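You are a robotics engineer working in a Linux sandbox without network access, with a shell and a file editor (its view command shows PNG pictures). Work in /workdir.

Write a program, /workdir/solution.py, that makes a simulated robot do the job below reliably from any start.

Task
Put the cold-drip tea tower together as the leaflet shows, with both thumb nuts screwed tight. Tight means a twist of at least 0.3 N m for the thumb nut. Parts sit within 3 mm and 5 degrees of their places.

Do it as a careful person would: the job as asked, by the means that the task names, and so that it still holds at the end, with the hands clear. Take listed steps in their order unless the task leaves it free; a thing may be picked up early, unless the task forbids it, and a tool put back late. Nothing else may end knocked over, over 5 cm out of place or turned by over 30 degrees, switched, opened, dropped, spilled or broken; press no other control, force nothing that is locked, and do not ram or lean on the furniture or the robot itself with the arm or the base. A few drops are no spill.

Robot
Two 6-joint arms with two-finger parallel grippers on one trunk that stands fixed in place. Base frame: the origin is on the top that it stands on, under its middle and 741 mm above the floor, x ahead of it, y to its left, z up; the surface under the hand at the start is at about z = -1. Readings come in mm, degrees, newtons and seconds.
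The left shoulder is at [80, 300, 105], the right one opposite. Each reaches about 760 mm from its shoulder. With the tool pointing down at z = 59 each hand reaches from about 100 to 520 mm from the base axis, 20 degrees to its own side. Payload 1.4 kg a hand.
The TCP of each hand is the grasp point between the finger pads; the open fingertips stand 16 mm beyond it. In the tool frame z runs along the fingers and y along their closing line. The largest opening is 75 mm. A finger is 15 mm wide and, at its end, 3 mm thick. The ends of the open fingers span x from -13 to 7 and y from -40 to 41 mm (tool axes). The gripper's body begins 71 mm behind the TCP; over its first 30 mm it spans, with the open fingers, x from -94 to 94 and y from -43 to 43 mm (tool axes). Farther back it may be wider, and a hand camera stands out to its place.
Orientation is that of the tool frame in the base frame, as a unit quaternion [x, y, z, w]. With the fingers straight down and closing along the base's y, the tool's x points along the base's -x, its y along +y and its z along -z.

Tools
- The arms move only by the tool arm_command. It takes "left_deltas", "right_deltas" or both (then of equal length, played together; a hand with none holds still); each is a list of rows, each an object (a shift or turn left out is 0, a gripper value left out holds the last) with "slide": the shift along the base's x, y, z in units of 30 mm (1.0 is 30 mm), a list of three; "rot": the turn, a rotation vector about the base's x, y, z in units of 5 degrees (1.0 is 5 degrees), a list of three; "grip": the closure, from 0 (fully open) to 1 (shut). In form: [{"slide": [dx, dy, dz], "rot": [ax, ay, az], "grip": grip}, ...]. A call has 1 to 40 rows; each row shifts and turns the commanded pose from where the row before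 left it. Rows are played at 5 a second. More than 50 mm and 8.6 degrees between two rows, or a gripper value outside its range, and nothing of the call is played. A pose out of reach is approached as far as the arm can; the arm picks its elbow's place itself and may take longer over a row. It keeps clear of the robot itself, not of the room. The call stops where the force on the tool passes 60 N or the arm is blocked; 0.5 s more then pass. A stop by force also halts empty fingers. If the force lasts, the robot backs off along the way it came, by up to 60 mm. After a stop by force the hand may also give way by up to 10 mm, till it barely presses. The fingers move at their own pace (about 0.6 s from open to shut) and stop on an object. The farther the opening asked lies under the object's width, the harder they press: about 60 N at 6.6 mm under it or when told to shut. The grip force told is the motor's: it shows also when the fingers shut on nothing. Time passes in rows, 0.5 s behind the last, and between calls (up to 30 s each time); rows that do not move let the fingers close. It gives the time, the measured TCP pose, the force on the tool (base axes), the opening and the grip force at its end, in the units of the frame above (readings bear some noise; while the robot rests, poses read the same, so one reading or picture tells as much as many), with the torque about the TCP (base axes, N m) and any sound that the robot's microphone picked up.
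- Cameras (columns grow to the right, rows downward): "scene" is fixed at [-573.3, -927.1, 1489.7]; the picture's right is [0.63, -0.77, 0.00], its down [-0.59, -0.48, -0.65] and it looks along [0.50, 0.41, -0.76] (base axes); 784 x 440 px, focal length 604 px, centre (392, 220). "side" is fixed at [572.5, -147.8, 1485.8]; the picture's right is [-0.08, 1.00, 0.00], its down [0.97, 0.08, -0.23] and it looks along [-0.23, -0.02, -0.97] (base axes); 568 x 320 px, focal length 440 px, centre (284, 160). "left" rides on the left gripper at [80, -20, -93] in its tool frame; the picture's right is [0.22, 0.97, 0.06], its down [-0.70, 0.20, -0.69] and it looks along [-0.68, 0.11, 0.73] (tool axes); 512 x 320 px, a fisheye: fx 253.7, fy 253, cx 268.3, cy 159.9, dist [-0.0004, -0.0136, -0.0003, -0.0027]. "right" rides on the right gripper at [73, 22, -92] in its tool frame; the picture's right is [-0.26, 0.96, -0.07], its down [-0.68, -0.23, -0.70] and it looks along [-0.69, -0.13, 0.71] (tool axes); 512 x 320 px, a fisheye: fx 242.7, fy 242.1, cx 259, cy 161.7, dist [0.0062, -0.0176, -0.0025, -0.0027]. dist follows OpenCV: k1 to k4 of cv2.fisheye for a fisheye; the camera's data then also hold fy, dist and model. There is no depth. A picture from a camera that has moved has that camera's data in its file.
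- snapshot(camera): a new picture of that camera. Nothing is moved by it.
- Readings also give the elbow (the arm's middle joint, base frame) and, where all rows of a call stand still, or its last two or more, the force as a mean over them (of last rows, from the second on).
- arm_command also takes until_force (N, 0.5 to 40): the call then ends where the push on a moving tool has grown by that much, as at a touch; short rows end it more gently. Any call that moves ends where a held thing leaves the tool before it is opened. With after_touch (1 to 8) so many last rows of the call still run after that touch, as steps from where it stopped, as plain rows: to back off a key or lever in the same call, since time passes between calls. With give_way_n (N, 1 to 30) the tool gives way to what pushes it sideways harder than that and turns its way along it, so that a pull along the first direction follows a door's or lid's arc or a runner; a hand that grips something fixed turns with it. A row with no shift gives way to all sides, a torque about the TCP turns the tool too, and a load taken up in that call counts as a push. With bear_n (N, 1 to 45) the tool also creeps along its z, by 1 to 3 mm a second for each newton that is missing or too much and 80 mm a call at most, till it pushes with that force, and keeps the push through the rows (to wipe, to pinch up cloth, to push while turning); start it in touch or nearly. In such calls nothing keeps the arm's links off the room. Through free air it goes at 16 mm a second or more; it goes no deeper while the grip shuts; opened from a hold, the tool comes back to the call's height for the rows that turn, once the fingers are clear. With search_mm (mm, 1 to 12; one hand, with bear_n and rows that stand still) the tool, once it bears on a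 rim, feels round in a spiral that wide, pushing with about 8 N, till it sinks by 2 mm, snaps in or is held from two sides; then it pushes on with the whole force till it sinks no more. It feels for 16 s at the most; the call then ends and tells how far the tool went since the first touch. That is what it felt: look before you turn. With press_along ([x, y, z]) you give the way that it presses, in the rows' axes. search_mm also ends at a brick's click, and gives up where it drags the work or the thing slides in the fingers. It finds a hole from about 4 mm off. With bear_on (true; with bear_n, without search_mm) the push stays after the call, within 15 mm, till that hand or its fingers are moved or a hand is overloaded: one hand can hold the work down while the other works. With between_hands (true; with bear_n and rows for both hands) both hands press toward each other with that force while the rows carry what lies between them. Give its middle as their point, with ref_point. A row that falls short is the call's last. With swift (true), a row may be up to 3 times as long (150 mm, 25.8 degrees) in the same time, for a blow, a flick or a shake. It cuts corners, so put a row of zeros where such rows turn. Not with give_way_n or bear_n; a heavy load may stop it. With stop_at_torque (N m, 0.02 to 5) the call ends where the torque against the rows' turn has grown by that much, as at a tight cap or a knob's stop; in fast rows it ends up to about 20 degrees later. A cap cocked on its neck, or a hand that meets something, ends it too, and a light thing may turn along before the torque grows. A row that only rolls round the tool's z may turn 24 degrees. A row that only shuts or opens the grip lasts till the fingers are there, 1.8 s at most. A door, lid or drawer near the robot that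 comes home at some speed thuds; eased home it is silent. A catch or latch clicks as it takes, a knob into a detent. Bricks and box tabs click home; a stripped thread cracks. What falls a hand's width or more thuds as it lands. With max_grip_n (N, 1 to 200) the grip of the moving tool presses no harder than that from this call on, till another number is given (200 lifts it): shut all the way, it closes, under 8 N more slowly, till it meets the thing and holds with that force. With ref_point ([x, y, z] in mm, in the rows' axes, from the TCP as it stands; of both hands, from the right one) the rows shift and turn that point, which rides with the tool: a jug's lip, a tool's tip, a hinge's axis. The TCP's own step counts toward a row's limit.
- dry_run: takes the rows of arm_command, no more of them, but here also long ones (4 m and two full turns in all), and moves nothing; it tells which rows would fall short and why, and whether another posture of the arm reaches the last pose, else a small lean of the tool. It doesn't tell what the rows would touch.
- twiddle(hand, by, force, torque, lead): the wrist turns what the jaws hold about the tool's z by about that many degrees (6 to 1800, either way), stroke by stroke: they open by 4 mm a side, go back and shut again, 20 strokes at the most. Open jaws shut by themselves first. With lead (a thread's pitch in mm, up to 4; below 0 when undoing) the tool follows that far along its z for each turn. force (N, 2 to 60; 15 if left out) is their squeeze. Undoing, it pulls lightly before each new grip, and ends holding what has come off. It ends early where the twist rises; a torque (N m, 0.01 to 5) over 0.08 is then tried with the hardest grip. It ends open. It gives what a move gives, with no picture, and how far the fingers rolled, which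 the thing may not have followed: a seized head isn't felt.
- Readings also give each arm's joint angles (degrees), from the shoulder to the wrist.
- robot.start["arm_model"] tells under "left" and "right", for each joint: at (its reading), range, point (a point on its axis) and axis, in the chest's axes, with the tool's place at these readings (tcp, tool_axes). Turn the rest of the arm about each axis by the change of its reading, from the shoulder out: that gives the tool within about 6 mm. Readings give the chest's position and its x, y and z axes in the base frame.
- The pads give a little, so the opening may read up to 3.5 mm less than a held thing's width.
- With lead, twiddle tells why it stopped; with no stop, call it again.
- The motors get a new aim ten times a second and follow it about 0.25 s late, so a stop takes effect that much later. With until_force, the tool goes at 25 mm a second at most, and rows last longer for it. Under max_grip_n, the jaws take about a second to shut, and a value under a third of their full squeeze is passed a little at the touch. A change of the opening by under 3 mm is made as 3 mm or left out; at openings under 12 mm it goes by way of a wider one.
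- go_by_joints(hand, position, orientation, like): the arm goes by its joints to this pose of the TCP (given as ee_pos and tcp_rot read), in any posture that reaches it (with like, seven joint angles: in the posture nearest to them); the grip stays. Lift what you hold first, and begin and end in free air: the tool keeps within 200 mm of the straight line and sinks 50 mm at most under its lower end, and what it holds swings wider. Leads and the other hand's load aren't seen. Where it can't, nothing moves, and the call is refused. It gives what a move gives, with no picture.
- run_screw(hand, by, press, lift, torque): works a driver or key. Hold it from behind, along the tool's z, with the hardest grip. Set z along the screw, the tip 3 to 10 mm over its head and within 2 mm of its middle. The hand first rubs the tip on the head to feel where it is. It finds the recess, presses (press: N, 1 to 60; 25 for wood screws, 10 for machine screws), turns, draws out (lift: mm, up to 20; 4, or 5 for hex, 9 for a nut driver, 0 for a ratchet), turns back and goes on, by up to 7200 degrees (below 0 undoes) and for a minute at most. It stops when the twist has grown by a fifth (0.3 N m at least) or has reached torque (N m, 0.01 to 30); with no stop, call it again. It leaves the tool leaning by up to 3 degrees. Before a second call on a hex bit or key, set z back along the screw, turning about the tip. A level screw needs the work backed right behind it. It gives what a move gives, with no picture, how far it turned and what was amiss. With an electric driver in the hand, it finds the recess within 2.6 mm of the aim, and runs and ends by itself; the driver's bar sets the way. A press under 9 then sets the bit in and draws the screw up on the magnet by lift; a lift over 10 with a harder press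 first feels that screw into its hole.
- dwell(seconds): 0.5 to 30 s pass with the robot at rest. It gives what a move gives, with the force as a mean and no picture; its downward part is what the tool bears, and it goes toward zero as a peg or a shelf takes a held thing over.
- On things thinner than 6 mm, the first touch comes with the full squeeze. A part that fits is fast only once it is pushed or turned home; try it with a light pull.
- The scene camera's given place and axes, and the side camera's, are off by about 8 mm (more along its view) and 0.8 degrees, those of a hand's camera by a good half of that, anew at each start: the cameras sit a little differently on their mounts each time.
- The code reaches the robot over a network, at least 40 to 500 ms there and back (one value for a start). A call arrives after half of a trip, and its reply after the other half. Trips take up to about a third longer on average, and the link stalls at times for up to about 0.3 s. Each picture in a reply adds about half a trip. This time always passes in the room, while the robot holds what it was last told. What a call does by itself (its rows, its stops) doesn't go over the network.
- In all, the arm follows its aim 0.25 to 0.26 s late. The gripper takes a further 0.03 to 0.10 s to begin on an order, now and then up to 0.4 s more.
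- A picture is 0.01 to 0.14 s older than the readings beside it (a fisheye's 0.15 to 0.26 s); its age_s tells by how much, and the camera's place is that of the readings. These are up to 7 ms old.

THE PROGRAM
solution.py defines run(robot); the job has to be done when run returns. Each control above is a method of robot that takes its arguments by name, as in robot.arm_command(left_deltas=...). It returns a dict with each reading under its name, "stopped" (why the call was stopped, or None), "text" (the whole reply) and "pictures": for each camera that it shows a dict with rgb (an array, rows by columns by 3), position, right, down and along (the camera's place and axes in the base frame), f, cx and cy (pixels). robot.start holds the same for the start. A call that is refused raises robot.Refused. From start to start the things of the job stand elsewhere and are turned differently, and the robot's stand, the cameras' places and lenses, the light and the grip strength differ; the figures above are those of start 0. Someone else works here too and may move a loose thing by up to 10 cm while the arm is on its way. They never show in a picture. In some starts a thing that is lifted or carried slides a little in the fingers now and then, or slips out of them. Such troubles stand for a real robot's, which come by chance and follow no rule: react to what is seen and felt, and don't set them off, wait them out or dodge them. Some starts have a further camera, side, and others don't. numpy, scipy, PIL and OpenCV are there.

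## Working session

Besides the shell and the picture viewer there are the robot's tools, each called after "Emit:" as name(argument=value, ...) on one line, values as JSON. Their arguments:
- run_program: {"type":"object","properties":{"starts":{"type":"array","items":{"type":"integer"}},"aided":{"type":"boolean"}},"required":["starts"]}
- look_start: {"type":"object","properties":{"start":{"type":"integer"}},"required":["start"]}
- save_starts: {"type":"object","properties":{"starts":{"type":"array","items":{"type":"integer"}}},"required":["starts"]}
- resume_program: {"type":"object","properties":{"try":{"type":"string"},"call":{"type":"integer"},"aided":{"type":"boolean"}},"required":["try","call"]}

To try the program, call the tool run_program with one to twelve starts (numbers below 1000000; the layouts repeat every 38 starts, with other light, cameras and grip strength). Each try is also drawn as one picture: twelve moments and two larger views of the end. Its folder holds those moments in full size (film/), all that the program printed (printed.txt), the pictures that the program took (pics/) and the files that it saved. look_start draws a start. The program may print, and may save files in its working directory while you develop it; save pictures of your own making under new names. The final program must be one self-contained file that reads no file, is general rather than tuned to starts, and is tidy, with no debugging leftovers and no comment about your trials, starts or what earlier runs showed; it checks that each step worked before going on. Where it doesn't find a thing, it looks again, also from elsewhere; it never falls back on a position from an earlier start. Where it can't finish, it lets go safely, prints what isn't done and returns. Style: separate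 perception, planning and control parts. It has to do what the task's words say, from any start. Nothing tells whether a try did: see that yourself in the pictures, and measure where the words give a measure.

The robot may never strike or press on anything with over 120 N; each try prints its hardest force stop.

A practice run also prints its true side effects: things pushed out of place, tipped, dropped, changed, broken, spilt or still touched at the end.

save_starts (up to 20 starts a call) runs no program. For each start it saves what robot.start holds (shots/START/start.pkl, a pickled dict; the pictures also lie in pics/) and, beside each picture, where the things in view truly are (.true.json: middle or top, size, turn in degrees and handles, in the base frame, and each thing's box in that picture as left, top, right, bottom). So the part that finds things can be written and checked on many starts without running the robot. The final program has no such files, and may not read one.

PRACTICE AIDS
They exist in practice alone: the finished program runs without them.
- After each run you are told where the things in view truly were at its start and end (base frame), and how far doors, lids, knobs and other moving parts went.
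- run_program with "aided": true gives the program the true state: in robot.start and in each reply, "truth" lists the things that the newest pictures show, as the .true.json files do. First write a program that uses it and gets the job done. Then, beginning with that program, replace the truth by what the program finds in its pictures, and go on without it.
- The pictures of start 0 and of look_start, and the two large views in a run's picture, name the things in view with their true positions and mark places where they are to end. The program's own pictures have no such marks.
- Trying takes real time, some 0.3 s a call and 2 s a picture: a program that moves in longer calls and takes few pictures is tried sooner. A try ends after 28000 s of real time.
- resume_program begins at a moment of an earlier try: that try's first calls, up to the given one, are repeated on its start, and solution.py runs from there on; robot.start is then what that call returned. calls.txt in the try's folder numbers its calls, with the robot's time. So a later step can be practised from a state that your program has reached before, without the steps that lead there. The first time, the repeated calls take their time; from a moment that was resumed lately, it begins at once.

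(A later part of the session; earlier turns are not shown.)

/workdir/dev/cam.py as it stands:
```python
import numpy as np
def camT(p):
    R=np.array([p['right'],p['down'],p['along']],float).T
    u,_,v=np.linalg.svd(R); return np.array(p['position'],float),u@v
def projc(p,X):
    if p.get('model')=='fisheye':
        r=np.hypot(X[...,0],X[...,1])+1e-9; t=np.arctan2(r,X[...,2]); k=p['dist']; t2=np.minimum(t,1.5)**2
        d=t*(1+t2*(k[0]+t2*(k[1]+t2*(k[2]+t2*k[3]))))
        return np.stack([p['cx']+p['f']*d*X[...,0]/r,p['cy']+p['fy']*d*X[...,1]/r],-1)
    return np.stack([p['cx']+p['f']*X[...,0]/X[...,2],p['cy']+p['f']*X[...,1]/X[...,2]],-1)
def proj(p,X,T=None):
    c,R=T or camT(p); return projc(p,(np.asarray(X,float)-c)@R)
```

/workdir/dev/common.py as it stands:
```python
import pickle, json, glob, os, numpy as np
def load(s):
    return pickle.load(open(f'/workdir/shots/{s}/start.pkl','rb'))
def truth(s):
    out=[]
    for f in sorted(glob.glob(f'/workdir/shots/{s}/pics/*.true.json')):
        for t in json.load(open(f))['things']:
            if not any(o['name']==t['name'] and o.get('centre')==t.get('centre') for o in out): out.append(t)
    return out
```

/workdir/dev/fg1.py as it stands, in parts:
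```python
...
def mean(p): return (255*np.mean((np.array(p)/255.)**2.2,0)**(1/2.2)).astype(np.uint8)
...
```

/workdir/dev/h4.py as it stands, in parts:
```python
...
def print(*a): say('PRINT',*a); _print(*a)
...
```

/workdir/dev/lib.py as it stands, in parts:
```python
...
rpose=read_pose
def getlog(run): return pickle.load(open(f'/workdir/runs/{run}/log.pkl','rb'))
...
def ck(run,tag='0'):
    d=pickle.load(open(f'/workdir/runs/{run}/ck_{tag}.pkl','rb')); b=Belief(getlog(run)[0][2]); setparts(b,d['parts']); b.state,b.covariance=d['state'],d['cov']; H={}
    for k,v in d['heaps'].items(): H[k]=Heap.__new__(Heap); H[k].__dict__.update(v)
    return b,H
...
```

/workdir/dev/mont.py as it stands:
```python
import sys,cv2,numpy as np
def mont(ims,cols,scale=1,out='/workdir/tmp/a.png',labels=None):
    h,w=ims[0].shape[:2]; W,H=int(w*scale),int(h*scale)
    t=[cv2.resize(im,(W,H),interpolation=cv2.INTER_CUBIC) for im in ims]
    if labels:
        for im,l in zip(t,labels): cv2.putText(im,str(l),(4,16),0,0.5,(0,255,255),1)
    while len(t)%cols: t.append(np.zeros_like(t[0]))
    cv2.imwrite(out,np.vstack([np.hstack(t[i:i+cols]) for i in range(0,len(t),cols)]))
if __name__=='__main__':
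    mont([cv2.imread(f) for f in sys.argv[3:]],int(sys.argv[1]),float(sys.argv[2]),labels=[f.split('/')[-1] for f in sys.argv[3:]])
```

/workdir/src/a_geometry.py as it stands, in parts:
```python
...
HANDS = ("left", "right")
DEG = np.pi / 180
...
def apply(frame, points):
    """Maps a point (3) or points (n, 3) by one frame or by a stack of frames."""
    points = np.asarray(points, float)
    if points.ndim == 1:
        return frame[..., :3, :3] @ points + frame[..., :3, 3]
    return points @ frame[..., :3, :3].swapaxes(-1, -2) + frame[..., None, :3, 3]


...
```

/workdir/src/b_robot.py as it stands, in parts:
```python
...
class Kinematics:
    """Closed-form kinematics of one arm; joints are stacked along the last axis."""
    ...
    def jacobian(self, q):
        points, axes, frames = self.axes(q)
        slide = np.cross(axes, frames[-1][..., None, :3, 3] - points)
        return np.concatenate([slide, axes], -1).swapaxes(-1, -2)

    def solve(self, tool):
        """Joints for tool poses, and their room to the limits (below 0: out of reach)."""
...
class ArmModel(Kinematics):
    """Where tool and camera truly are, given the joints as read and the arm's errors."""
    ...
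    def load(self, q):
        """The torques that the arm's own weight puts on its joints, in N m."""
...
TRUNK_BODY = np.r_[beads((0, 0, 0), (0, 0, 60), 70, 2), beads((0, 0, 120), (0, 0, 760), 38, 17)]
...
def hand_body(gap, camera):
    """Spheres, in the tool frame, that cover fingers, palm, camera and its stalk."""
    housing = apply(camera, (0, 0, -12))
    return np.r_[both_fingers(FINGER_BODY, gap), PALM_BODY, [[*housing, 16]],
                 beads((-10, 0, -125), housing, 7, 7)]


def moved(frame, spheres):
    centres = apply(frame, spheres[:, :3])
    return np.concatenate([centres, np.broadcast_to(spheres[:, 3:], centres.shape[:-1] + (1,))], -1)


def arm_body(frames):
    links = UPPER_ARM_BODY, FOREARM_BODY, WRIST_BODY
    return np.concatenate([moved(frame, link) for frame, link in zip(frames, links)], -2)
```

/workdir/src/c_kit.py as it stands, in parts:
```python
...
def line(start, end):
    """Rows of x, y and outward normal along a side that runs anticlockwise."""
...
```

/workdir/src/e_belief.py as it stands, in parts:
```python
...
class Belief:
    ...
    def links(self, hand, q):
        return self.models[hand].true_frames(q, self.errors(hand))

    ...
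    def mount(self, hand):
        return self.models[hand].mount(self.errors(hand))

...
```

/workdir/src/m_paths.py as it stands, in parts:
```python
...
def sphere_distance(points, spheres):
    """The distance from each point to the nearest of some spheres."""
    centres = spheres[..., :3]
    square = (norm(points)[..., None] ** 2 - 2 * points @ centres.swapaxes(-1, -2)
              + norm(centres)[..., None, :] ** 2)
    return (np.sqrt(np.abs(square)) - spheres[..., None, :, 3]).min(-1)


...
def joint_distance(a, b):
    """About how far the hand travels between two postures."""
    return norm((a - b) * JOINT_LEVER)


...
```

```bash
cd /workdir/dev && cat > q1.py <<'E'
from lib import *
L=getlog('023_start0'); b,H=ck('023_start0','7')
for n in (345,347,354,361,373,376,383):
    o=L[n][2]; T=rpose(o,'right'); q=b.models['right'].solve(T)[0]; links=b.links('right',q); sp=hand_body(38,b.mount('right')); h=moved(links[-1],sp)
    d=sphere_distance(h[:,:3],arm_body(links)[:13])-h[:,3]; i=d.argmin()
    print(n,T[:3,3],T[:3,2],q/DEG,o['right_wrist_force'],o['right_moment'],'own',d[i],sp[i],h[i],'trunk',(sphere_distance(h[:,:3],TRUNK_BODY)-h[:,3]).min())
    print('    cam',apply(links[-1],b.mount('right')[:3,3]),'motor',links[3][:3,3],'hinge',links[2][:3,3],'elbow',links[1][:3,3])
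print(L[376][2]['text']); print(L[347][2]['text'])
E
python q1.py; ls ../runs/023_start0/film
```

```text
345 [  70.3 -152.9  103.6] [ 0.78  0.17 -0.6 ] [142.44   1.32 137.71  81.82  38.05 -36.04] [-0.8, 0.9, -0.3] [0.05, 0.07, -0.03] own 17.641903759817566 [-19.   39.  -55.4   9. ] [  41.1  -217.5   119.66    9.  ] trunk 67.04332432261683
    cam [  58.68 -199.31  225.89] motor [ -68.94 -195.24  162.56] hinge [-110.06 -163.85  215.47] elbow [  49.06 -288.91  366.02]
347 [  86.6 -151.8   92.6] [ 0.78  0.16 -0.61] [138.    -0.52 141.3   77.17  39.56 -40.45] [-2.2, 0.8, 3.6] [-0.37, 0.39, -0.4] own 15.932976002466773 [-19.   39.  -55.4   9. ] [  56.84 -215.98  109.84    9.  ] trunk 65.37541240186388
    cam [  76.49 -196.58  215.49] motor [ -52.12 -191.49  154.25] hinge [ -88.68 -158.91  209.73] elbow [  56.74 -292.99  366.25]
354 [ 103.5 -147.9   87.1] [ 0.77  0.03 -0.64] [127.68   0.61 139.33  75.11  38.71 -42.96] [-4.7, 4.7, 9.9] [-0.49, 1.02, -0.74] own 25.1351503669823 [-19.   39.  -55.4   9. ] [  65.85 -204.37  106.37    9.  ] trunk 47.078211439472994
    cam [  92.65 -188.43  211.03] motor [ -35.8  -162.54  154.96] hinge [ -64.25 -126.35  212.91] elbow [  56.12 -286.47  366.2 ]
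361 [ 102.2 -149.2   87.6] [ 0.77  0.04 -0.64] [128.61   0.5  139.58  75.35  38.77 -41.99] [-5.3, 4.9, 9.0] [-0.5, 1.02, -0.77] own 23.593359030596687 [-19.   39.  -55.4   9. ] [  64.82 -206.1   106.32    9.  ] trunk 48.76371209199439
    cam [  91.   -190.88  211.25] motor [ -37.34 -165.34  154.76] hinge [ -66.61 -129.31  212.39] elbow [  56.12 -287.12  366.21]
373 [  90.1 -153.8   88.9] [ 0.76  0.13 -0.63] [136.32  -1.88 141.81  76.1   38.47 -42.04] [-3.8, 3.4, 10.3] [-0.54, 1.12, -0.65] own 14.768242966850977 [-19.   39.  -55.4   9. ] [  59.65 -216.91  108.05    9.  ] trunk 65.99398391657226
    cam [  83.14 -197.06  212.84] motor [ -47.2  -189.32  155.66] hinge [ -81.44 -157.02  212.76] elbow [  61.69 -296.97  366.24]
376 [  67.3 -153.4   70.8] [ 0.7   0.16 -0.69] [140.83  -0.34 141.2   71.89  34.35 -42.26] [-8.9, 2.0, 8.5] [-0.54, 0.61, -0.43] own 16.688977310689324 [ -2.  39. -55.   9.] [  53.19 -216.33  106.18    9.  ] trunk 66.35667597435179
    cam [  72.59 -196.48  196.32] motor [ -62.08 -194.16  149.69] hinge [ -96.22 -166.71  209.33] elbow [  55.47 -293.18  366.24]
383 [ 100.8 -146.7   84.1] [ 0.77  0.04 -0.64] [128.33   1.07 139.44  74.11  38.72 -42.2 ] [-4.5, 2.9, 9.4] [-0.42, 1.08, -0.62] own 26.150630230190785 [-19.   39.  -55.4   9. ] [  63.55 -203.68  102.87    9.  ] trunk 45.6693920663655
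    cam [  90.74 -189.34  207.66] motor [ -38.04 -162.99  152.56] hinge [ -66.64 -127.47  210.83] elbow [  54.59 -284.98  366.13]
time: 847.2
left_ee_pos: [241.0, 521.9, 461.1]
left_tcp_rot: [-0.331, 0.71, 0.266, 0.561]
left_wrist_force: [-0.4, 0.3, 1.2]
left_moment: [-0.02, 0.0, -0.01]
left_finger_gap: 32.5
left_gripper_force: 0.0
left_joint angles: [-51.2, -22.0, 0.0, 69.8, 55.4, 89.2, -0.5]
left_elbow: [11.0, 239.0, 349.9]
right_ee_pos: [67.3, -153.4, 70.8]
right_tcp_rot: [0.914, 0.108, 0.389, -0.039]
right_wrist_force: [-8.9, 2.0, 8.5]
right_moment: [-0.54, 0.61, -0.43]
right_finger_gap: 38.2
right_gripper_force: 0.2
right_joint angles: [140.8, -0.2, 0.0, 141.2, 71.9, 124.3, -42.3]
right_elbow: [45.0, -288.0, 368.9]
right hand out of reach, approached as far as the arm can: row 5 (row 5: the arm would meet the robot's body; short by 7.0 mm and 1.0 degrees)
right joints allow a turn about the tool's z of: [40.0, 0.0]
chest position: [0.1, 0.0, 105.1]
chest axes: [[1.0, 0.0, 0.0], [0.0, 1.0, 0.0], [0.0, 0.0, 1.0]]
time: 785.4
left_ee_pos: [241.0, 521.9, 461.1]
left_tcp_rot: [-0.331, 0.71, 0.266, 0.561]
left_wrist_force: [0.6, -0.6, 0.8]
left_moment: [0.02, -0.02, 0.0]
left_finger_gap: 32.5
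left_gripper_force: 0.1
left_joint angles: [-51.2, -22.0, 0.0, 69.8, 55.4, 89.2, -0.5]
left_elbow: [11.0, 239.0, 349.9]
right_ee_pos: [86.6, -151.8, 92.6]
right_tcp_rot: [0.891, 0.098, 0.441, -0.039]
right_wrist_force: [-2.2, 0.8, 3.6]
right_moment: [-0.37, 0.39, -0.4]
right_finger_gap: 38.2
right_gripper_force: 0.1
right_joint angles: [138.0, -0.4, 0.0, 141.3, 77.2, 129.5, -40.3]
right_elbow: [47.1, -288.0, 369.0]
right joints allow a turn about the tool's z of: [40.0, -20.0]
chest position: [0.1, 0.0, 105.1]
chest axes: [[1.0, 0.0, 0.0], [0.0, 1.0, 0.0], [0.0, 0.0, 1.0]]
stopped in row 6 (right hand): the force on the tool changed by as much as was asked (hand on the robot's body); the commanded pose now lies on the row's line, as far along as the tool got
00_0s.png
01_42s.png
02_71s.png
03_108s.png
04_149s.png
05_216s.png
06_282s.png
07_350s.png
08_442s.png
09_574s.png
10_713s.png
11_861s.png
```

View /workdir/runs/023_start0/film.png

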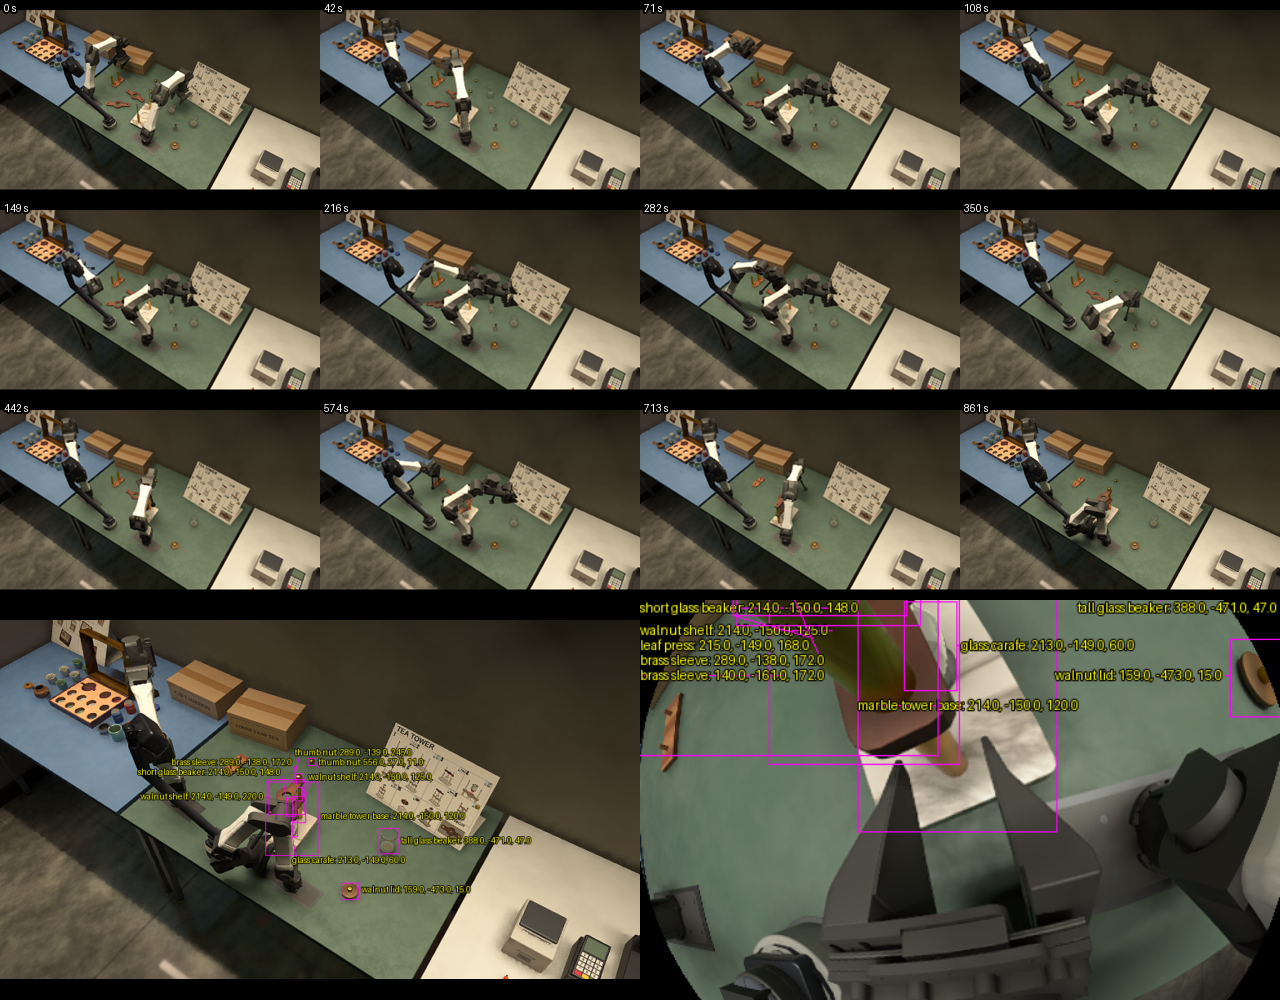

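```bash
cd /workdir && grep -n "STEP\|PRINT\|^pick" runs/023_start19/notes.txt | cut -c1-120; sed -n '/STEP second thumb/,/STEP tall/p' runs/023_start19/notes.txt | cut -c1-170 | sed -n '12,50p'
```

```text
17:STEP carafe t118 cpu39
18:pick left tilt 50 cost 1.4 
36:STEP lower shelf t213 cpu47
43:pick right tilt 50 cost 3.7 
56:STEP short beaker t316 cpu69
57:pick right tilt 50 cost 1.4 
68:STEP leaf press t360 cpu74
69:pick right tilt 55 cost 1.1 
80:STEP first sleeve t406 cpu77
81:pick left tilt 50 cost 1.4 
94:STEP second sleeve t462 cpu82
95:pick left tilt 65 cost 2.1 
108:STEP upper shelf t514 cpu88
109:pick right tilt 50 cost 3.7 
121:STEP first thumb nut t566 cpu94
122:pick right tilt 40 cost 1.6 
179:STEP second thumb nut t910 cpu118
192:pick left tilt 45 cost 2.5 
330:PRINT second thumb nut: the nut does not get tight
342:STEP tall beaker t1608 cpu174
343:pick left tilt 50 cost 1.6 
357:STEP lid t1680 cpu182
358:pick right tilt 55 cost 2.2 
407:PRINT lid: the lid does not go in
416:pick right tilt 55 cost 2.2 
465:PRINT lid: the lid does not go in
474:pick right tilt 55 cost 2.3 
523:PRINT lid: the lid does not go in
533:pick right tilt 55 cost 2.3 
582:PRINT lid: the lid does not go in
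592:pick right tilt 55 cost 2.3 
641:PRINT lid: the lid does not go in
644:PRINT lid: the lid is not where it was
648:pick right tilt 55 cost 2.3 
  look 516 l t1003 gap17.3 [ 8.0 -2.7  0.4]  | base 75% err[-1.0 -0.7 -0.7]
  look 519 l t1009 gap39.2 [ 3.6 -2.4 -0.4]  | base 81% err[-0.5  0.1 -0.7]
pick left tilt 45 cost 2.5 
  look 522 l t1018 gap50.4 [-4.2 -1.4 -2.3]  | nut 110%/175 [173.9 284.7  -0.1] lean 0.1 err[ 1.3 -0.0 -1.0]
  look 525 l t1022 gap50.4 [-4.8  0.4  1.0]  | nut 86%/209 [173.9 283.7  -0.1] lean 0.1 err[ 1.5 -1.1 -1.0]
  look 527 l t1025 gap50.4 [-5.6  0.5  1.1]  | nut 84%/198 [174.0 283.7  -0.1] lean 0.1 err[ 1.6 -1.1 -1.0]
  look 532 l t1031 gap28.8 [ 0.8 -0.4 -3.7]  | nut 92%/134 [170.9 284.4  31.4] lean 0.5 err[ 2.2  0.1 -0.4] tilt1
  look 534 l t1038 gap28.8 [0.7 0.6 0.7]  | nut 83%/132 [ 68.0   3.1 247.6] lean 0.9 err[-0.5  0.0 -0.9] tilt1 | base 60% err[-0.1  0.2 -0.8]
  look 540 l t1044 gap28.8 [ 5.0 -3.8  6.0]  | nut 80%/134 [ 72.8   0.9 238.3] lean 0.3 err[ 0.0  0.8 -0.9] | base 83% err[ 0.1  0.4 -0.8]
  look 546 l t1050 gap28.8 [-6.5  4.3 -5.9]  | nut 95%/134 [ 72.5   1.6 238.4] lean 0.4 err[-0.2  0.5 -0.8] tilt1 | base 59% err[ 0.2  0.5 -0.9]
  look 552 l t1055 gap28.8 [-5.4  3.0 -7.7]  | nut 79%/133 [ 73.8   0.8 236.2] lean 0.5 err[-0.7  1.0 -0.2] tilt1 | base 52% err[ 0.3  0.5 -0.9]
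  look 558 l t1060 gap28.8 [ 7.5 -4.5  4.0]  | nut 88%/133 [ 73.6   1.0 234.8] lean 0.7 err[-0.9  1.1 -0.6] tilt1 | base 60% err[ 0.2  0.5 -0.8]
  look 564 l t1066 gap28.8 [-1.5 -1.0 -1.6]  | nut 84%/133 [ 73.5   1.1 237.1] lean 0.5 err[-1.0  0.2 -0.2] tilt1 | base 50% err[ 1.3  0.5 -0.9]
  look 570 l t1071 gap28.8 [-0.4 -0.5 -1.1]  | nut 76%/133 [ 73.5   1.2 237.6] lean 0.4 err[-1.1  0.4 -0.7] tilt1 | base 75% err[ 1.3  0.5 -0.9]
  look 572 l t1074 gap28.8 [ 4.2 -2.6  4.2]  | nut 88%/133 [ 73.8   0.7 231.0] lean 0.2 err[-1.0  0.7 -0.8]
  look 575 l t1080 gap43.9 [-4.0  2.6 -5.2]  | nut 91%/169 [ 74.9   0.1 230.9] lean 0.4 err[ 0.5  0.1 -0.8]
  look 579 r t1092 gap38.9 [-2.0 -0.1  0.0]  | base 77%/249 [0.0 0.0 0.0] lean 0.0 err[ 0.6  1.7 -0.9] | base 77% err[ 0.6  1.7 -0.9]
  look 581 r t1096 gap38.9 [-3.4 -1.8 -0.4]  | base 73%/272 [0.0 0.0 0.0] lean 0.0 err[ 0.8  1.1 -0.9] | base 73% err[ 0.8  1.1 -0.9]
  look 583 r t1098 gap38.9 [-3.1 -2.3  0.1]  | base 78%/262 [0.0 0.0 0.0] lean 0.0 err[ 0.9  1.3 -0.9] | base 78% err[ 0.9  1.3 -0.9]
  look 589 l t1109 gap43.9 [-1.0  1.9  0.6]  | base 61% err[ 0.9  1.1 -1.0]
  look 591 l t1112 gap43.9 [ 3.6 -1.8  2.2] 
   turn_freely True h7.2 gap26.6 5 | 283 355
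  look 598 l t1124 gap42.8 [-4.4  5.5 -5.3] 
   turn_freely True h7.2 gap28.4 10 | 208 355
  look 605 l t1135 gap42.5 [-5.1  4.3 -4.6] 
   turn_freely True h7.2 gap28.8 12 | 133 356
  look 612 l t1146 gap42.8 [-5.2  4.7 -3.9] 
   turn_freely True h7.2 gap26.6 8 | 58 356
  look 619 l t1158 gap42.8 [-3.6  3.3 -3.8] 
   turn_freely True h7.2 gap28.8 13 | 342 355
  look 626 l t1169 gap42.8 [-4.7  5.0 -4.1] 
   turn_freely True h7.2 gap28.8 14 | 267 355
  look 633 l t1181 gap42.8 [-4.0  4.8 -3.6] 
   turn_freely True h7.2 gap26.6 17 | 192 355
  look 640 l t1193 gap42.8 [-3.7  3.8 -3.5] 
   turn_freely True h7.2 gap28.8 14 | 117 356
  look 647 l t1204 gap42.8 [-5.0  4.2 -4.5] 
   turn_freely True h7.2 gap28.8 6 | 42 356
  look 654 l t1216 gap42.8 [-4.3  5.8 -3.9] 
```

```bash
cd /workdir && sed -n '/STEP tall/,$p' runs/023_start19/notes.txt | cut -c1-190 | sed -n '1,42p'
```

```text
STEP tall beaker t1608 cpu174
pick left tilt 50 cost 1.6 
  look 963 l t1624 gap74.9 [ 0.6 -1.6 -0.2]  | tall beaker 115%/183 [-151.4  -41.9    0.9] lean 0.0 err[ 0.3  0.8 -0.1] | base 88% err[ 1.4  0.5 -1.1]
  look 966 l t1629 gap74.9 [-0.9  0.4  2.9]  | tall beaker 102%/545 [-151.1  -42.4    0.8] lean 0.1 err[ 1.1  0.4 -0.0] | base 92% err[ 1.5  0.6 -0.9]
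  look 968 l t1632 gap74.9 [-3.0  4.2 -1.5]  | tall beaker 96%/639 [-150.9  -42.9    0.7] lean 0.1 err[ 1.6 -0.0 -0.1] | base 92% err[ 1.7  0.7 -0.8]
  look 975 l t1641 gap61.2 [-0.6  4.0 -4.0]  | tall beaker 110%/606 [-147.5  -35.3   31.3] lean 1.5 err[ 1.0  0.7 -0.2] tilt1 | base 93% err[ 1.5  0.8 -0.7]
  look 977 l t1648 gap61.2 [-0.1 -2.1 -2.5]  | tall beaker 97%/598 [  0.7   3.9 253.1] lean 0.5 err[ 0.8  1.1 -0.1]
  look 983 l t1655 gap61.2 [-3.8  2.7 -7.3]  | tall beaker 93%/602 [  2.0  -0.0 229.4] lean 0.6 err[ 0.8  1.0 -0.4] tilt1
  look 989 l t1659 gap61.2 [-4.7  3.3 -9.9]  | tall beaker 91%/605 [  1.2   0.2 226.2] lean 0.3 err[1.6 0.5 0.1]
  look 995 l t1664 gap61.2 [ 5.1 -4.2  4.9]  | tall beaker 91%/577 [  0.0   1.1 224.0] lean 0.6 err[ 1.2  0.9 -0.2] tilt1
  look 1001 l t1669 gap61.2 [ 3.9 -2.2  2.4]  | tall beaker 92%/605 [  0.5   0.5 226.1] lean 0.1 err[0.6 0.8 0.1]
  look 1003 l t1671 gap61.2 [ 4.7 -3.3  3.1]  | tall beaker 92%/547 [  0.5   0.7 217.0] lean 0.1 err[ 0.7  0.5 -0.6]
  look 1005 l t1674 gap61.2 [ 4.4 -3.4  5.9]  | tall beaker 86%/459 [  1.7  -0.4 208.4] lean 0.7 err[ 1.5  1.2 -0.8]
  look 1008 l t1680 gap74.9 [ 3.0 -2.2  5.0]  | tall beaker 100%/275 [  0.9   0.4 208.3] lean 0.1 err[1.2 1.6 0.1]
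CHECKPOINT 10 1008
STEP lid t1680 cpu182
pick right tilt 55 cost 2.2 
  look 1012 r t1690 gap38.9 [3.0 3.8 2.1]  | lid 113%/281 [-109.3 -268.4    0.3] lean 0.2 err[-0.9  1.6  0.7]
  look 1015 r t1694 gap38.9 [-1.1 -0.4  2.6]  | lid 103%/435 [-109.6 -268.7    0.3] lean 0.2 err[-1.1  1.2  0.7]
  look 1017 r t1697 gap38.9 [-1.8  0.1  1.2]  | lid 88%/453 [-109.9 -268.6    0.3] lean 0.2 err[-1.3  1.2  0.7]
  look 1024 r t1705 gap17.6 [ 0.0  0.2 -3.9]  | lid 87%/393 [-120.5 -268.1   33.4] lean 0.9 err[-0.6  1.4  0.1] tilt1
  look 1026 r t1712 gap17.6 [-4.3 -3.9 -7.3]  | lid 97%/393 [ -5.9   6.6 310.8] lean 0.6 err[ 0.3 -0.1 -0.0]
  look 1032 r t1718 gap17.6 [2.8 2.6 6.6]  | lid 80%/393 [ -3.0   5.0 302.2] lean 0.9 err[-1.0 -0.1 -0.3] tilt1
  look 1038 r t1725 gap17.6 [-5.3 -2.8 -5.7]  | lid 81%/393 [ -3.2   4.7 302.2] lean 1.1 err[-1.0  0.6 -0.3] tilt1
  look 1044 r t1731 gap17.6 [-1.8 -1.2 -3.0]  | lid 82%/394 [ -1.4   4.5 302.2] lean 0.8 err[-1.1 -0.1 -0.3] tilt1
  look 1050 r t1737 gap17.6 [4.6 3.1 6.2]  | lid 76%/394 [ -3.4   3.5 302.1] lean 0.9 err[-0.9  0.5 -0.4] tilt1
  look 1056 r t1744 gap17.6 [3.2 3.7 5.8]  | lid 83%/394 [ -3.4   3.2 302.8] lean 0.9 err[-0.7  0.2 -0.7] tilt1
  look 1062 r t1750 gap17.6 [2.2 1.5 1.4]  | lid 87%/394 [ -3.3   3.7 303.0] lean 0.9 err[-0.7 -0.2 -0.5] tilt1
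  look 1064 r t1753 gap17.6 [1.6 2.1 7.3]  | lid 83%/394 [  1.1   7.1 302.3] lean 1.9 err[-1.0  0.1 -0.3] tilt2
  look 1070 r t1760 gap17.6 [-4.1 -2.0 -4.1]  | lid 82%/394 [ -2.7   5.7 302.2] lean 1.1 err[-0.8 -0.0 -0.4] tilt1
  look 1076 r t1766 gap17.6 [ 1.1  1.0 -0.7]  | lid 80%/394 [ -2.5   4.7 302.5] lean 0.9 err[-1.3  0.1 -0.1] tilt1
  look 1082 r t1772 gap17.6 [-2.7 -2.9 -4.8]  | lid 74%/394 [ -2.3   4.2 302.2] lean 0.8 err[-0.9 -0.4 -0.4] tilt1
  look 1088 r t1778 gap17.6 [ 0.5 -0.4  0.6]  | lid 81%/394 [ -2.1   4.3 302.4] lean 0.9 err[-1.7 -0.3 -0.2] tilt1
  look 1094 r t1784 gap17.6 [3.5 4.0 5.1]  | lid 90%/394 [ -2.6   3.5 304.6] lean 0.8 err[-1.0 -0.2 -0.8] tilt1
  look 1100 r t1790 gap17.6 [3.6 3.8 5.1]  | lid 84%/394 [ -3.0   3.6 302.6] lean 1.0 err[-1.3 -0.1  0.1] tilt1
  look 1102 r t1793 gap17.6 [2.9 2.9 7.4]  | lid 77%/394 [ -0.3   5.9 302.3] lean 1.7 err[-0.8 -0.2 -0.3] tilt2
  look 1108 r t1800 gap17.6 [4.6 3.7 6.1]  | lid 96%/394 [ -1.4   2.9 303.9] lean 0.9 err[-1.7 -0.2 -0.5] tilt1
  look 1114 r t1805 gap17.6 [-5.2 -4.6 -7.6]  | lid 86%/394 [ -1.7   4.7 302.4] lean 1.0 err[-1.4  0.5 -0.1] tilt1
  look 1120 r t1810 gap17.6 [-4.8 -4.5 -7.0]  | lid 99%/394 [ -1.1   4.5 303.6] lean 1.0 err[-0.8  0.4  0.1] tilt1
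  look 1126 r t1816 gap17.6 [2.8 2.9 3.5]  | lid 83%/394 [ -2.4   4.1 302.6] lean 1.1 err[-0.9 -0.4 -0.0] tilt1
  look 1132 r t1822 gap17.6 [3.9 4.2 4.3]  | lid 96%/394 [ -1.2   2.2 304.5] lean 0.7 err[-1.2  0.0  0.1]
  look 1138 r t1828 gap17.6 [-3.4 -3.9 -6.6]  | lid 101%/394 [ -1.0   2.9 303.4] lean 0.9 err[-1.3 -0.1 -0.1] tilt1
```

```bash
cd /workdir/dev && cat > q2.py <<'E'
from lib import *
L=getlog(sys.argv[1]); h=sys.argv[2]; K=Kinematics(h); ref=None
for n in range(int(sys.argv[3]),int(sys.argv[4])):
    name,k,o=L[n]
    if name!='arm_command': print(n,name); continue
    T=rpose(o,h); q=K.solve(T)[0]; qc=K.solve(o['cmd'])[0]
    if ref is None: ref=q; print(q/DEG)
    print(n,len(k[h+'_deltas']),'read',T[:3,3].round(1),'cmd',o['cmd'][:3,3].round(1),'q',(q-ref)/DEG,'qc',(qc-ref)/DEG,o[h+'_wrist_force'])
E
python q2.py 023_start19 right 1025 1064
```

```text
[43.19 18.27 40.57 64.7  -3.07 -1.3 ]
1025 31 read [387.9  18.7 364.5] cmd [394.7  14.  365.4] q [0. 0. 0. 0. 0. 0.] qc [-0.23  1.07 -1.98  0.99  2.5   1.33] [-4.3, -3.9, -7.3]
1026 snapshot
1027 4 read [390.   16.6 356.8] cmd [399.1  12.1 359.2] q [-0.25 -0.88  2.93 -1.26  0.53  0.75] qc [-0.35 -0.5   2.37 -1.87  3.89  2.07] [0.9, 0.9, 0.9]
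1028 2 read [391.2  17.4 358.7] cmd [399.5  13.2 361.3] q [-0.25 -1.35  3.76 -2.43  0.67  0.96] qc [-0.36 -0.75  2.69 -2.6   3.72  2.24] [4.3, 3.3, 4.7]
1029 1 read [391.3  17.7 361.4] cmd [400.   13.2 362. ] q [-0.16 -1.12  2.94 -2.18  0.89  1.02] qc [-0.38 -0.56  2.26 -2.43  3.78  2.27] [-3.5, -2.7, -6.8]
1030 1 read [391.1  17.  356.2] cmd [400.2  13.  360.2] q [-0.23 -2.    5.36 -3.28  0.81  0.96] qc [-0.39 -0.64  2.71 -2.55  3.86  2.28] [4.7, 3.6, 7.3]
1031 1 read [391.7  18.  355.7] cmd [399.3  12.9 354.9] q [-0.11 -1.77  5.17 -3.31  1.05  1.07] qc [-0.38 -0.17  2.52 -1.61  3.65  2.2 ] [2.8, 2.6, 6.6]
1032 snapshot
1033 3 read [393.4  17.7 355.4] cmd [400.1  11.3 353.8] q [-0.35 -1.83  5.51 -3.76  0.89  1.16] qc [-0.47 -0.07  2.43 -1.29  3.99  2.03] [-4.2, -3.1, -6.0]
1034 2 read [393.4  18.  355.7] cmd [399.7  12.2 352.3] q [-0.34 -1.49  4.83 -3.31  0.81  1.08] qc [-0.46 -0.12  2.82 -1.49  3.65  1.9 ] [3.8, 4.6, 7.5]
1035 2 read [392.6  17.3 355.3] cmd [399.3  11.6 353.6] q [-0.35 -1.67  5.08 -3.23  0.79  1.13] qc [-0.46 -0.16  2.56 -1.29  3.7   1.88] [-4.1, -3.1, -5.8]
1036 2 read [393.   17.4 355.4] cmd [399.4  11.8 352.7] q [-0.33 -1.47  4.72 -3.04  0.89  1.09] qc [-0.45 -0.11  2.65 -1.3   3.67  1.82] [0.8, 2.1, 3.3]
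1037 1 read [392.5  17.  355.5] cmd [399.2  11.4 353.5] q [-0.31 -1.15  3.99 -2.35  0.95  1.13] qc [-0.45 -0.15  2.52 -1.21  3.74  1.81] [-5.3, -2.8, -5.7]
1038 snapshot
1039 3 read [392.4  16.  355.5] cmd [400.1  10.7 354.9] q [-0.33 -1.65  4.83 -2.84  1.11  1.03] qc [-0.45 -0.04  2.12 -1.13  4.07  1.74] [-4.8, -4.9, -8.6]
1040 1 read [393.7  18.5 355. ] cmd [399.7  11.7 351.9] q [-0.14 -1.39  4.84 -3.35  1.32  1.06] qc [-0.46  0.09  2.43 -1.08  3.74  1.78] [3.1, 1.4, 5.6]
1041 1 read [394.   17.6 355.3] cmd [400.   11.8 352.6] q [-0.28 -1.43  4.8  -3.27  1.2   0.98] qc [-0.46  0.05  2.42 -1.21  3.8   1.78] [-3.0, -2.8, -4.7]
1042 1 read [393.6  18.  355.4] cmd [399.9  11.8 352.7] q [-0.19 -1.41  4.74 -3.23  1.28  1.04] qc [-0.46  0.05  2.41 -1.19  3.77  1.83] [-2.0, -2.5, -3.8]
1043 1 read [393.6  18.  355.4] cmd [399.9  11.6 352.9] q [-0.19 -1.41  4.74 -3.23  1.28  1.04] qc [-0.46  0.03  2.38 -1.17  3.8   1.85] [-1.8, -1.2, -3.0]
1044 snapshot
1045 3 read [394.   17.6 355.6] cmd [400.3  11.4 353.3] q [-0.43 -1.23  4.37 -2.98  0.8   1.  ] qc [-0.46  0.14  2.13 -1.07  3.95  1.8 ] [2.7, 2.0, 5.0]
1046 1 read [393.3  18.6 355.4] cmd [399.   12.2 353.3] q [-0.23 -1.11  4.2  -2.86  0.93  1.05] qc [-0.39  0.07  2.21 -1.04  3.69  1.86] [0.1, 0.3, 1.0]
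1047 1 read [393.   18.2 355.7] cmd [398.2  11.9 354.7] q [-0.25 -1.26  4.37 -2.92  0.89  1.  ] qc [-0.32 -0.07  2.14 -0.99  3.74  1.88] [3.0, 3.8, 5.0]
1048 1 read [392.2  18.7 355.7] cmd [397.9  12.4 354.5] q [-0.14 -1.14  4.09 -2.65  0.9   0.99] qc [-0.26 -0.09  2.2  -1.03  3.71  1.93] [-0.7, -2.9, -3.8]
1049 1 read [391.2  17.3 355.7] cmd [397.6  12.  355.8] q [-0.19 -1.66  4.82 -2.86  0.85  0.96] qc [-0.27 -0.18  2.1  -1.    3.75  1.99] [4.6, 3.1, 6.2]
1050 snapshot
1051 3 read [393.6  19.1 355.6] cmd [398.7  13.2 353.9] q [-0.23 -1.45  4.92 -3.56  0.87  1.  ] qc [-0.2   0.18  1.96 -1.04  3.88  1.89] [5.2, 4.4, 8.0]
1052 1 read [392.5  20.3 355.4] cmd [398.5  14.4 352.3] q [ 0.09 -1.44  4.93 -3.55  1.23  1.12] qc [-0.17  0.21  2.28 -1.2   3.61  1.92] [1.2, -0.3, 1.8]
1053 2 read [394.5  19.1 355.4] cmd [400.   12.8 352.2] q [-0.23 -0.86  3.92 -2.9   1.12  1.08] qc [-0.4   0.21  2.28 -1.19  3.71  1.87] [-3.1, -0.9, -3.3]
1054 2 read [391.9  15.9 356.3] cmd [399.1  10.6 356. ] q [-0.27 -1.07  3.51 -1.83  1.2   1.08] qc [-0.5  -0.09  1.9  -0.92  3.79  1.88] [-2.8, -2.4, -5.7]
1055 1 read [392.8  15.8 356.4] cmd [400.9  11.5 359.1] q [-0.39 -1.39  4.21 -2.5   1.11  1.09] qc [-0.55 -0.1   1.76 -1.6   3.85  1.91] [3.2, 3.7, 5.8]
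1056 snapshot
1057 2 read [393.1  17.5 355.5] cmd [400.8  12.  354.6] q [-0.24 -1.01  3.84 -2.4   1.14  1.09] qc [-0.45  0.35  1.65 -1.02  3.95  1.87] [-3.9, -3.0, -6.2]
1058 1 read [392.2  18.3 355.7] cmd [399.9  12.5 354.3] q [-0.1  -0.6   3.   -1.77  1.14  1.12] qc [-0.4   0.32  1.7  -0.97  3.79  1.89] [-3.0, -4.5, -7.5]
1059 1 read [392.9  16.9 357.9] cmd [400.1  12.  359.3] q [-0.36 -1.06  3.47 -2.29  0.91  1.06] qc [-0.44 -0.11  1.71 -1.53  3.82  1.91] [-3.3, -2.1, -7.0]
1060 1 read [392.9  16.9 358.1] cmd [400.2  12.4 358.8] q [-0.37 -1.09  3.5  -2.34  0.88  1.02] qc [-0.46  0.01  1.59 -1.45  3.75  1.95] [-1.1, -0.9, -4.3]
1061 1 read [392.1  16.7 356.6] cmd [400.3  12.5 357.4] q [-0.32 -1.49  4.38 -2.68  0.91  1.1 ] qc [-0.46  0.13  1.6  -1.31  3.73  2.02] [2.2, 1.5, 1.4]
1062 snapshot
1063 6 read [394.6  20.9 354.9] cmd [399.4  13.2 348.5] q [-0.29 -3.58  9.48 -7.54  0.51  1.12] qc [-0.37 -2.71  8.49 -5.57  3.54  1.77] [1.6, 2.1, 7.3]
```

```bash
cd /workdir && sed -n '/STEP second thumb/,/STEP tall/p' runs/023_start19/notes.txt | cut -c1-150 | grep -v "^  look.*\] $" | sed -n '50,75p;110,125p'; sed -n '636,670p' runs/023_start19/notes.txt | cut -c1-160
```

```text
   turn_freely True h7.2 gap27.0 11 | 12 356
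   turn_freely True h7.2 gap28.8 17 | 296 355
   turn_freely True h7.2 gap28.4 13 | 222 356
   turn_freely True h7.2 gap27.0 10 | 146 356
   turn_freely True h7.2 gap28.8 13 | 71 356
   turn_freely True h7.2 gap28.4 1 | 356 356
   turn_freely True h7.2 gap27.0 9 | 281 356
  !! 770 arm_command stopped in row 6 (left hand): the torque grew by the amount asked; the commanded pose is now the measured one ['stopped in row 6 
   turn_freely False h7.2 gap28.8 -7 | 249 355
  !! 777 arm_command stopped in row 2 (left hand): the torque grew by the amount asked; the commanded pose is now the measured one ['stopped in row 2 
   turn_freely False h7.2 gap28.4 -26 | 246 355
  !! 784 arm_command stopped in row 3 (left hand): the torque grew by the amount asked; the commanded pose is now the measured one ['stopped in row 3 
   turn_freely False h7.2 gap28.8 -24 | 242 355
  !! 791 arm_command stopped in row 2 (left hand): the torque grew by the amount asked; the commanded pose is now the measured one ['stopped in row 2 
   turn_freely False h7.2 gap28.8 -36 | 240 355
  !! 798 arm_command stopped in row 2 (left hand): the torque grew by the amount asked; the commanded pose is now the measured one ['stopped in row 2 
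   turn_freely False h7.2 gap28.8 -42 | 236 355
  !! 804 arm_command stopped in row 2 (left hand): the torque grew by the amount asked; the commanded pose is now the measured one ['stopped in row 2 
   turn_freely False h7.2 gap28.8 -50 | 233 355
  !! 810 arm_command stopped in row 2 (left hand): the torque grew by the amount asked; the commanded pose is now the measured one ['stopped in row 2 
   turn_freely False h7.2 gap28.8 -28 | 232 355
  !! 817 arm_command stopped in row 2 (left hand): the torque grew by the amount asked; the commanded pose is now the measured one ['stopped in row 2 
   turn_freely False h7.2 gap28.4 -44 | 227 355
  !! 824 arm_command stopped in row 2 (left hand): the torque grew by the amount asked; the commanded pose is now the measured one ['stopped in row 2 
   turn_freely False h7.2 gap27.7 -26 | 222 355
  !! 830 arm_command stopped in row 2 (left hand): the torque grew by the amount asked; the commanded pose is now the measured one ['stopped in row 2 
   turn_with_feeling True h0.2 gap27.0 48 124 | 217 356
  look 959 r t1608 gap38.9 [ 4.5  2.1 -0.3]  | base 77% err[ 1.5  0.1 -1.2]
CHECKPOINT 9 959
STEP tall beaker t1608 cpu174
  look 2401 r t3252 gap17.6 [-3.8 -3.6 -7.2]  | lid 97%/418 [ -3.4   2.8 304.0] lean 0.9 err[-0.7 -0.2 -0.6] tilt1
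  look 2407 r t3258 gap17.6 [-4.0 -4.9 -5.9]  | lid 84%/417 [ -3.7   5.9 302.0] lean 1.3 err[-0.7 -0.2 -0.7] tilt1
  look 2413 r t3265 gap17.6 [-3.2 -2.5 -3.9]  | lid 78%/418 [ -4.3   3.7 302.1] lean 1.2 err[-0.7 -0.6 -0.7] tilt1
  look 2415 r t3268 gap17.6 [1.9 1.8 7.7]  | lid 74%/418 [  0.1   7.5 302.1] lean 2.1 err[-0.4 -0.3 -0.7] tilt2
  look 2417 r t3271 gap17.6 [-4.3 -3.3 -8.1]  | lid 87%/417 [ -6.0   4.6 310.0] lean 1.4 err[-0.6 -0.5 -1.2] tilt1
PRINT lid: the lid does not go in
  look 2419 r t3279 gap17.6 [ 4.6 -2.1 -0.2]  | lid 93%/419 [-141.1 -176.5   32.9] lean 1.3 err[-0.9 -1.1  0.0] tilt1 | base 99% err[ 1.6  1.2 -0.8]
  !! 2420 arm_command stopped in row 4 (right hand): the held thing left the tool; the commanded pose is now the measured one ['stopped in row 4 (right hand): t
PRINT lid: the lid is not where it was
  look 2425 r t3291 gap0.0 [ 0.2 -0.3 -2.4]  | base 115% err[ 1.4  1.2 -0.8]
  look 2427 r t3295 gap0.0 [2.2 1.1 1.5]  | base 100% err[ 1.4  0.7 -0.8]
  look 2429 r t3300 gap0.0 [ 2.7 -1.3  2.8]  | base 90% err[ 1.4  0.7 -0.8]
pick right tilt 55 cost 2.3 
  look 2433 r t3314 gap37.1 [ 1.6 -1.9  2.0]  | lid 114%/250 [-152.2 -169.3    0.0] lean 0.2 err[ 0.2  0.6 -0.0] | base 100% err[ 1.2  0.7 -0.8]
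  look 2436 r t3319 gap37.1 [ 1.9 -2.5  0.6]  | lid 105%/449 [-152.2 -169.6    0.1] lean 0.2 err[ 0.1  0.3 -0.0] | base 92% err[ 1.0  0.7 -0.8]
  look 2438 r t3322 gap37.1 [-0.3 -1.5  2.5]  | lid 93%/461 [-152.2 -170.2    0.0] lean 0.2 err[ 0.1 -0.3 -0.0] | base 90% err[ 0.9  0.7 -0.8]
  look 2441 r t3327 gap17.6 [ 0.5 -1.0 -3.3]  | lid 88%/407 [-153.4 -169.8   33.4] lean 0.3 err[-0.3 -0.1  0.7] | base 94% err[ 0.9  0.7 -0.8]
  look 2444 r t3337 gap17.6 [4.4 4.2 5.1]  | lid 85%/403 [ -0.8  -0.5 307.6] lean 1.3 err[-0.1 -0.1 -0.6] tilt1
  look 2450 r t3342 gap17.6 [-2.7 -1.0 -4.6]  | lid 86%/406 [ -1.3  -0.5 305.5] lean 0.3 err[-0.8 -0.5 -0.9]
  look 2456 r t3347 gap17.6 [4.3 3.4 4.9]  | lid 89%/406 [ -1.3  -1.1 306.0] lean 0.4 err[-0.6 -0.1 -0.3]
  look 2460 r t3350 gap17.6 [-6.6 -3.4 -8.0]  | lid 90%/406 [  0.1  -0.1 306.6] lean 0.3 err[-0.6 -0.6 -0.8]
  look 2462 r t3353 gap17.6 [5.3 4.2 6.2]  | lid 102%/406 [ -1.0  -0.7 295.3] lean 0.3 err[-0.4 -0.1 -0.8]
  look 2465 r t3359 gap31.7 [-2.0 -1.5 -4.4]  | lid 121%/368 [  0.0  -0.3 295.0] lean 0.7 err[ 0.4  0.3 -1.1]
real 8481.810628175735
```

```bash
cd /workdir/dev && cat > q3.py <<'E'
from lib import *
import matplotlib; matplotlib.use('Agg'); import matplotlib.pyplot as plt
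E
python q3.py 2>&1 | tail -1; cat > q3.py <<'E'
from lib import *
rows=[];big=[]
for run in ('023_start0','023_start1','023_start16','023_start19'):
  L=getlog(run)
  for h in HANDS:
    M=ArmModel(h,L[0][2]); q0=qc0=M.rest_joints
    for n,(name,k,o) in enumerate(L):
        if name!='arm_command' or h+'_deltas' not in k: continue
        if o['stopped'] or 'out of reach' in o['text']: break
        q=M.solve(rpose(o,h))[0]; qc=M.solve(o['cmd'])[0]; R=len(k[h+'_deltas'])
        tau=M.jacobian(q).T@np.r_[np.array(o[h+'_wrist_force'])/1000,o[h+'_moment']]
        if R<40 and joint_distance(q,q0)>150: big.append(np.r_[(qc-q-o['lag'])/DEG,M.load(q)])
        if R<=2 and 'slide' in k[h+'_deltas'][0]: rows.append(np.r_[(qc-qc0)/DEG,(q-q0)/DEG,(qc0-q0)/DEG,tau0,tau,M.load(q)])
        q0,qc0,tau0=q,qc,tau
big=np.array(big); rows=np.array(rows); print(len(big),len(rows)); print('big mean',big[:,:6].mean(0),'sd',big[:,:6].std(0))
for j in range(6): print(j,np.corrcoef(big[:,j],big[:,6+j]+1e-9*np.random.rand(len(big)))[0,1].round(2))
ims=[]
for j in range(6):
    dc,dq,e0,t0,t1=rows[:,j],rows[:,6+j],rows[:,12+j],rows[:,18+j],rows[:,24+j]
    for nm,X in (('dc',np.c_[dc]),('dc e0',np.c_[dc,e0]),('dc e0 sg',np.c_[dc,e0,np.tanh((dc+e0)/.1)]),('+tau',np.c_[dc,e0,np.tanh((dc+e0)/.1),t0])):
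        w=np.linalg.lstsq(X,dq,rcond=None)[0]; print(j,nm,w,'res %.3f of %.3f'%((dq-X@w).std(),dq.std()))
    for x,y,sx,sy in ((dc+e0,dq,150,150),(dc+e0-dq,t1,150,140/np.abs(t1).max())):
        im=np.full((300,300,3),255,np.uint8); cv2.line(im,(0,150),(300,150),(200,200,200)); cv2.line(im,(150,0),(150,300),(200,200,200)); cv2.line(im,(0,300),(300,0),(200,200,200))
        for a,b in zip(x,y): cv2.circle(im,(int(150+sx*a),int(150-sy*b)),1,(0,0,0),-1)
        ims.append(im)
cv2.imwrite('/workdir/tmp/a.png',np.vstack([np.hstack(ims[0::2]),np.hstack(ims[1::2])]))
E
python q3.py
```

```text
ModuleNotFoundError: No module named 'matplotlib'
440 620
big mean [ 0.04  0.18 -0.17  0.06  0.03  0.04] sd [0.33 0.48 0.72 0.61 0.48 0.46]
0 0.0
1 0.24
2 -0.12
3 -0.18
4 -0.28
5 -0.08
0 dc [0.97] res 0.117 of 0.218
0 dc e0 [0.87 0.16] res 0.113 of 0.218
0 dc e0 sg [0.87 0.15 0.  ] res 0.113 of 0.218
0 +tau [0.86 0.15 0.   0.01] res 0.112 of 0.218
1 dc [0.86] res 0.237 of 0.373
1 dc e0 [0.78 0.11] res 0.231 of 0.373
1 dc e0 sg [0.73 0.08 0.04] res 0.230 of 0.373
1 +tau [0.74 0.08 0.04 0.01] res 0.230 of 0.373
2 dc [0.91] res 0.421 of 0.701
2 dc e0 [0.88 0.09] res 0.414 of 0.701
2 dc e0 sg [0.85 0.06 0.05] res 0.412 of 0.701
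2 +tau [ 0.87  0.06  0.04 -0.03] res 0.409 of 0.701
3 dc [0.76] res 0.372 of 0.562
3 dc e0 [0.7  0.18] res 0.348 of 0.562
3 dc e0 sg [ 0.76  0.25 -0.09] res 0.345 of 0.562
3 +tau [ 0.77  0.23 -0.09  0.05] res 0.341 of 0.562
4 dc [0.69] res 0.190 of 0.282
4 dc e0 [0.61 0.16] res 0.178 of 0.282
4 dc e0 sg [ 0.67  0.22 -0.05] res 0.177 of 0.282
4 +tau [ 0.67  0.22 -0.05  0.05] res 0.176 of 0.282
5 dc [0.65] res 0.192 of 0.269
5 dc e0 [0.49 0.27] res 0.170 of 0.269
5 dc e0 sg [ 0.57  0.35 -0.06] res 0.167 of 0.269
5 +tau [ 0.57  0.33 -0.06 -0.1 ] res 0.167 of 0.269
```

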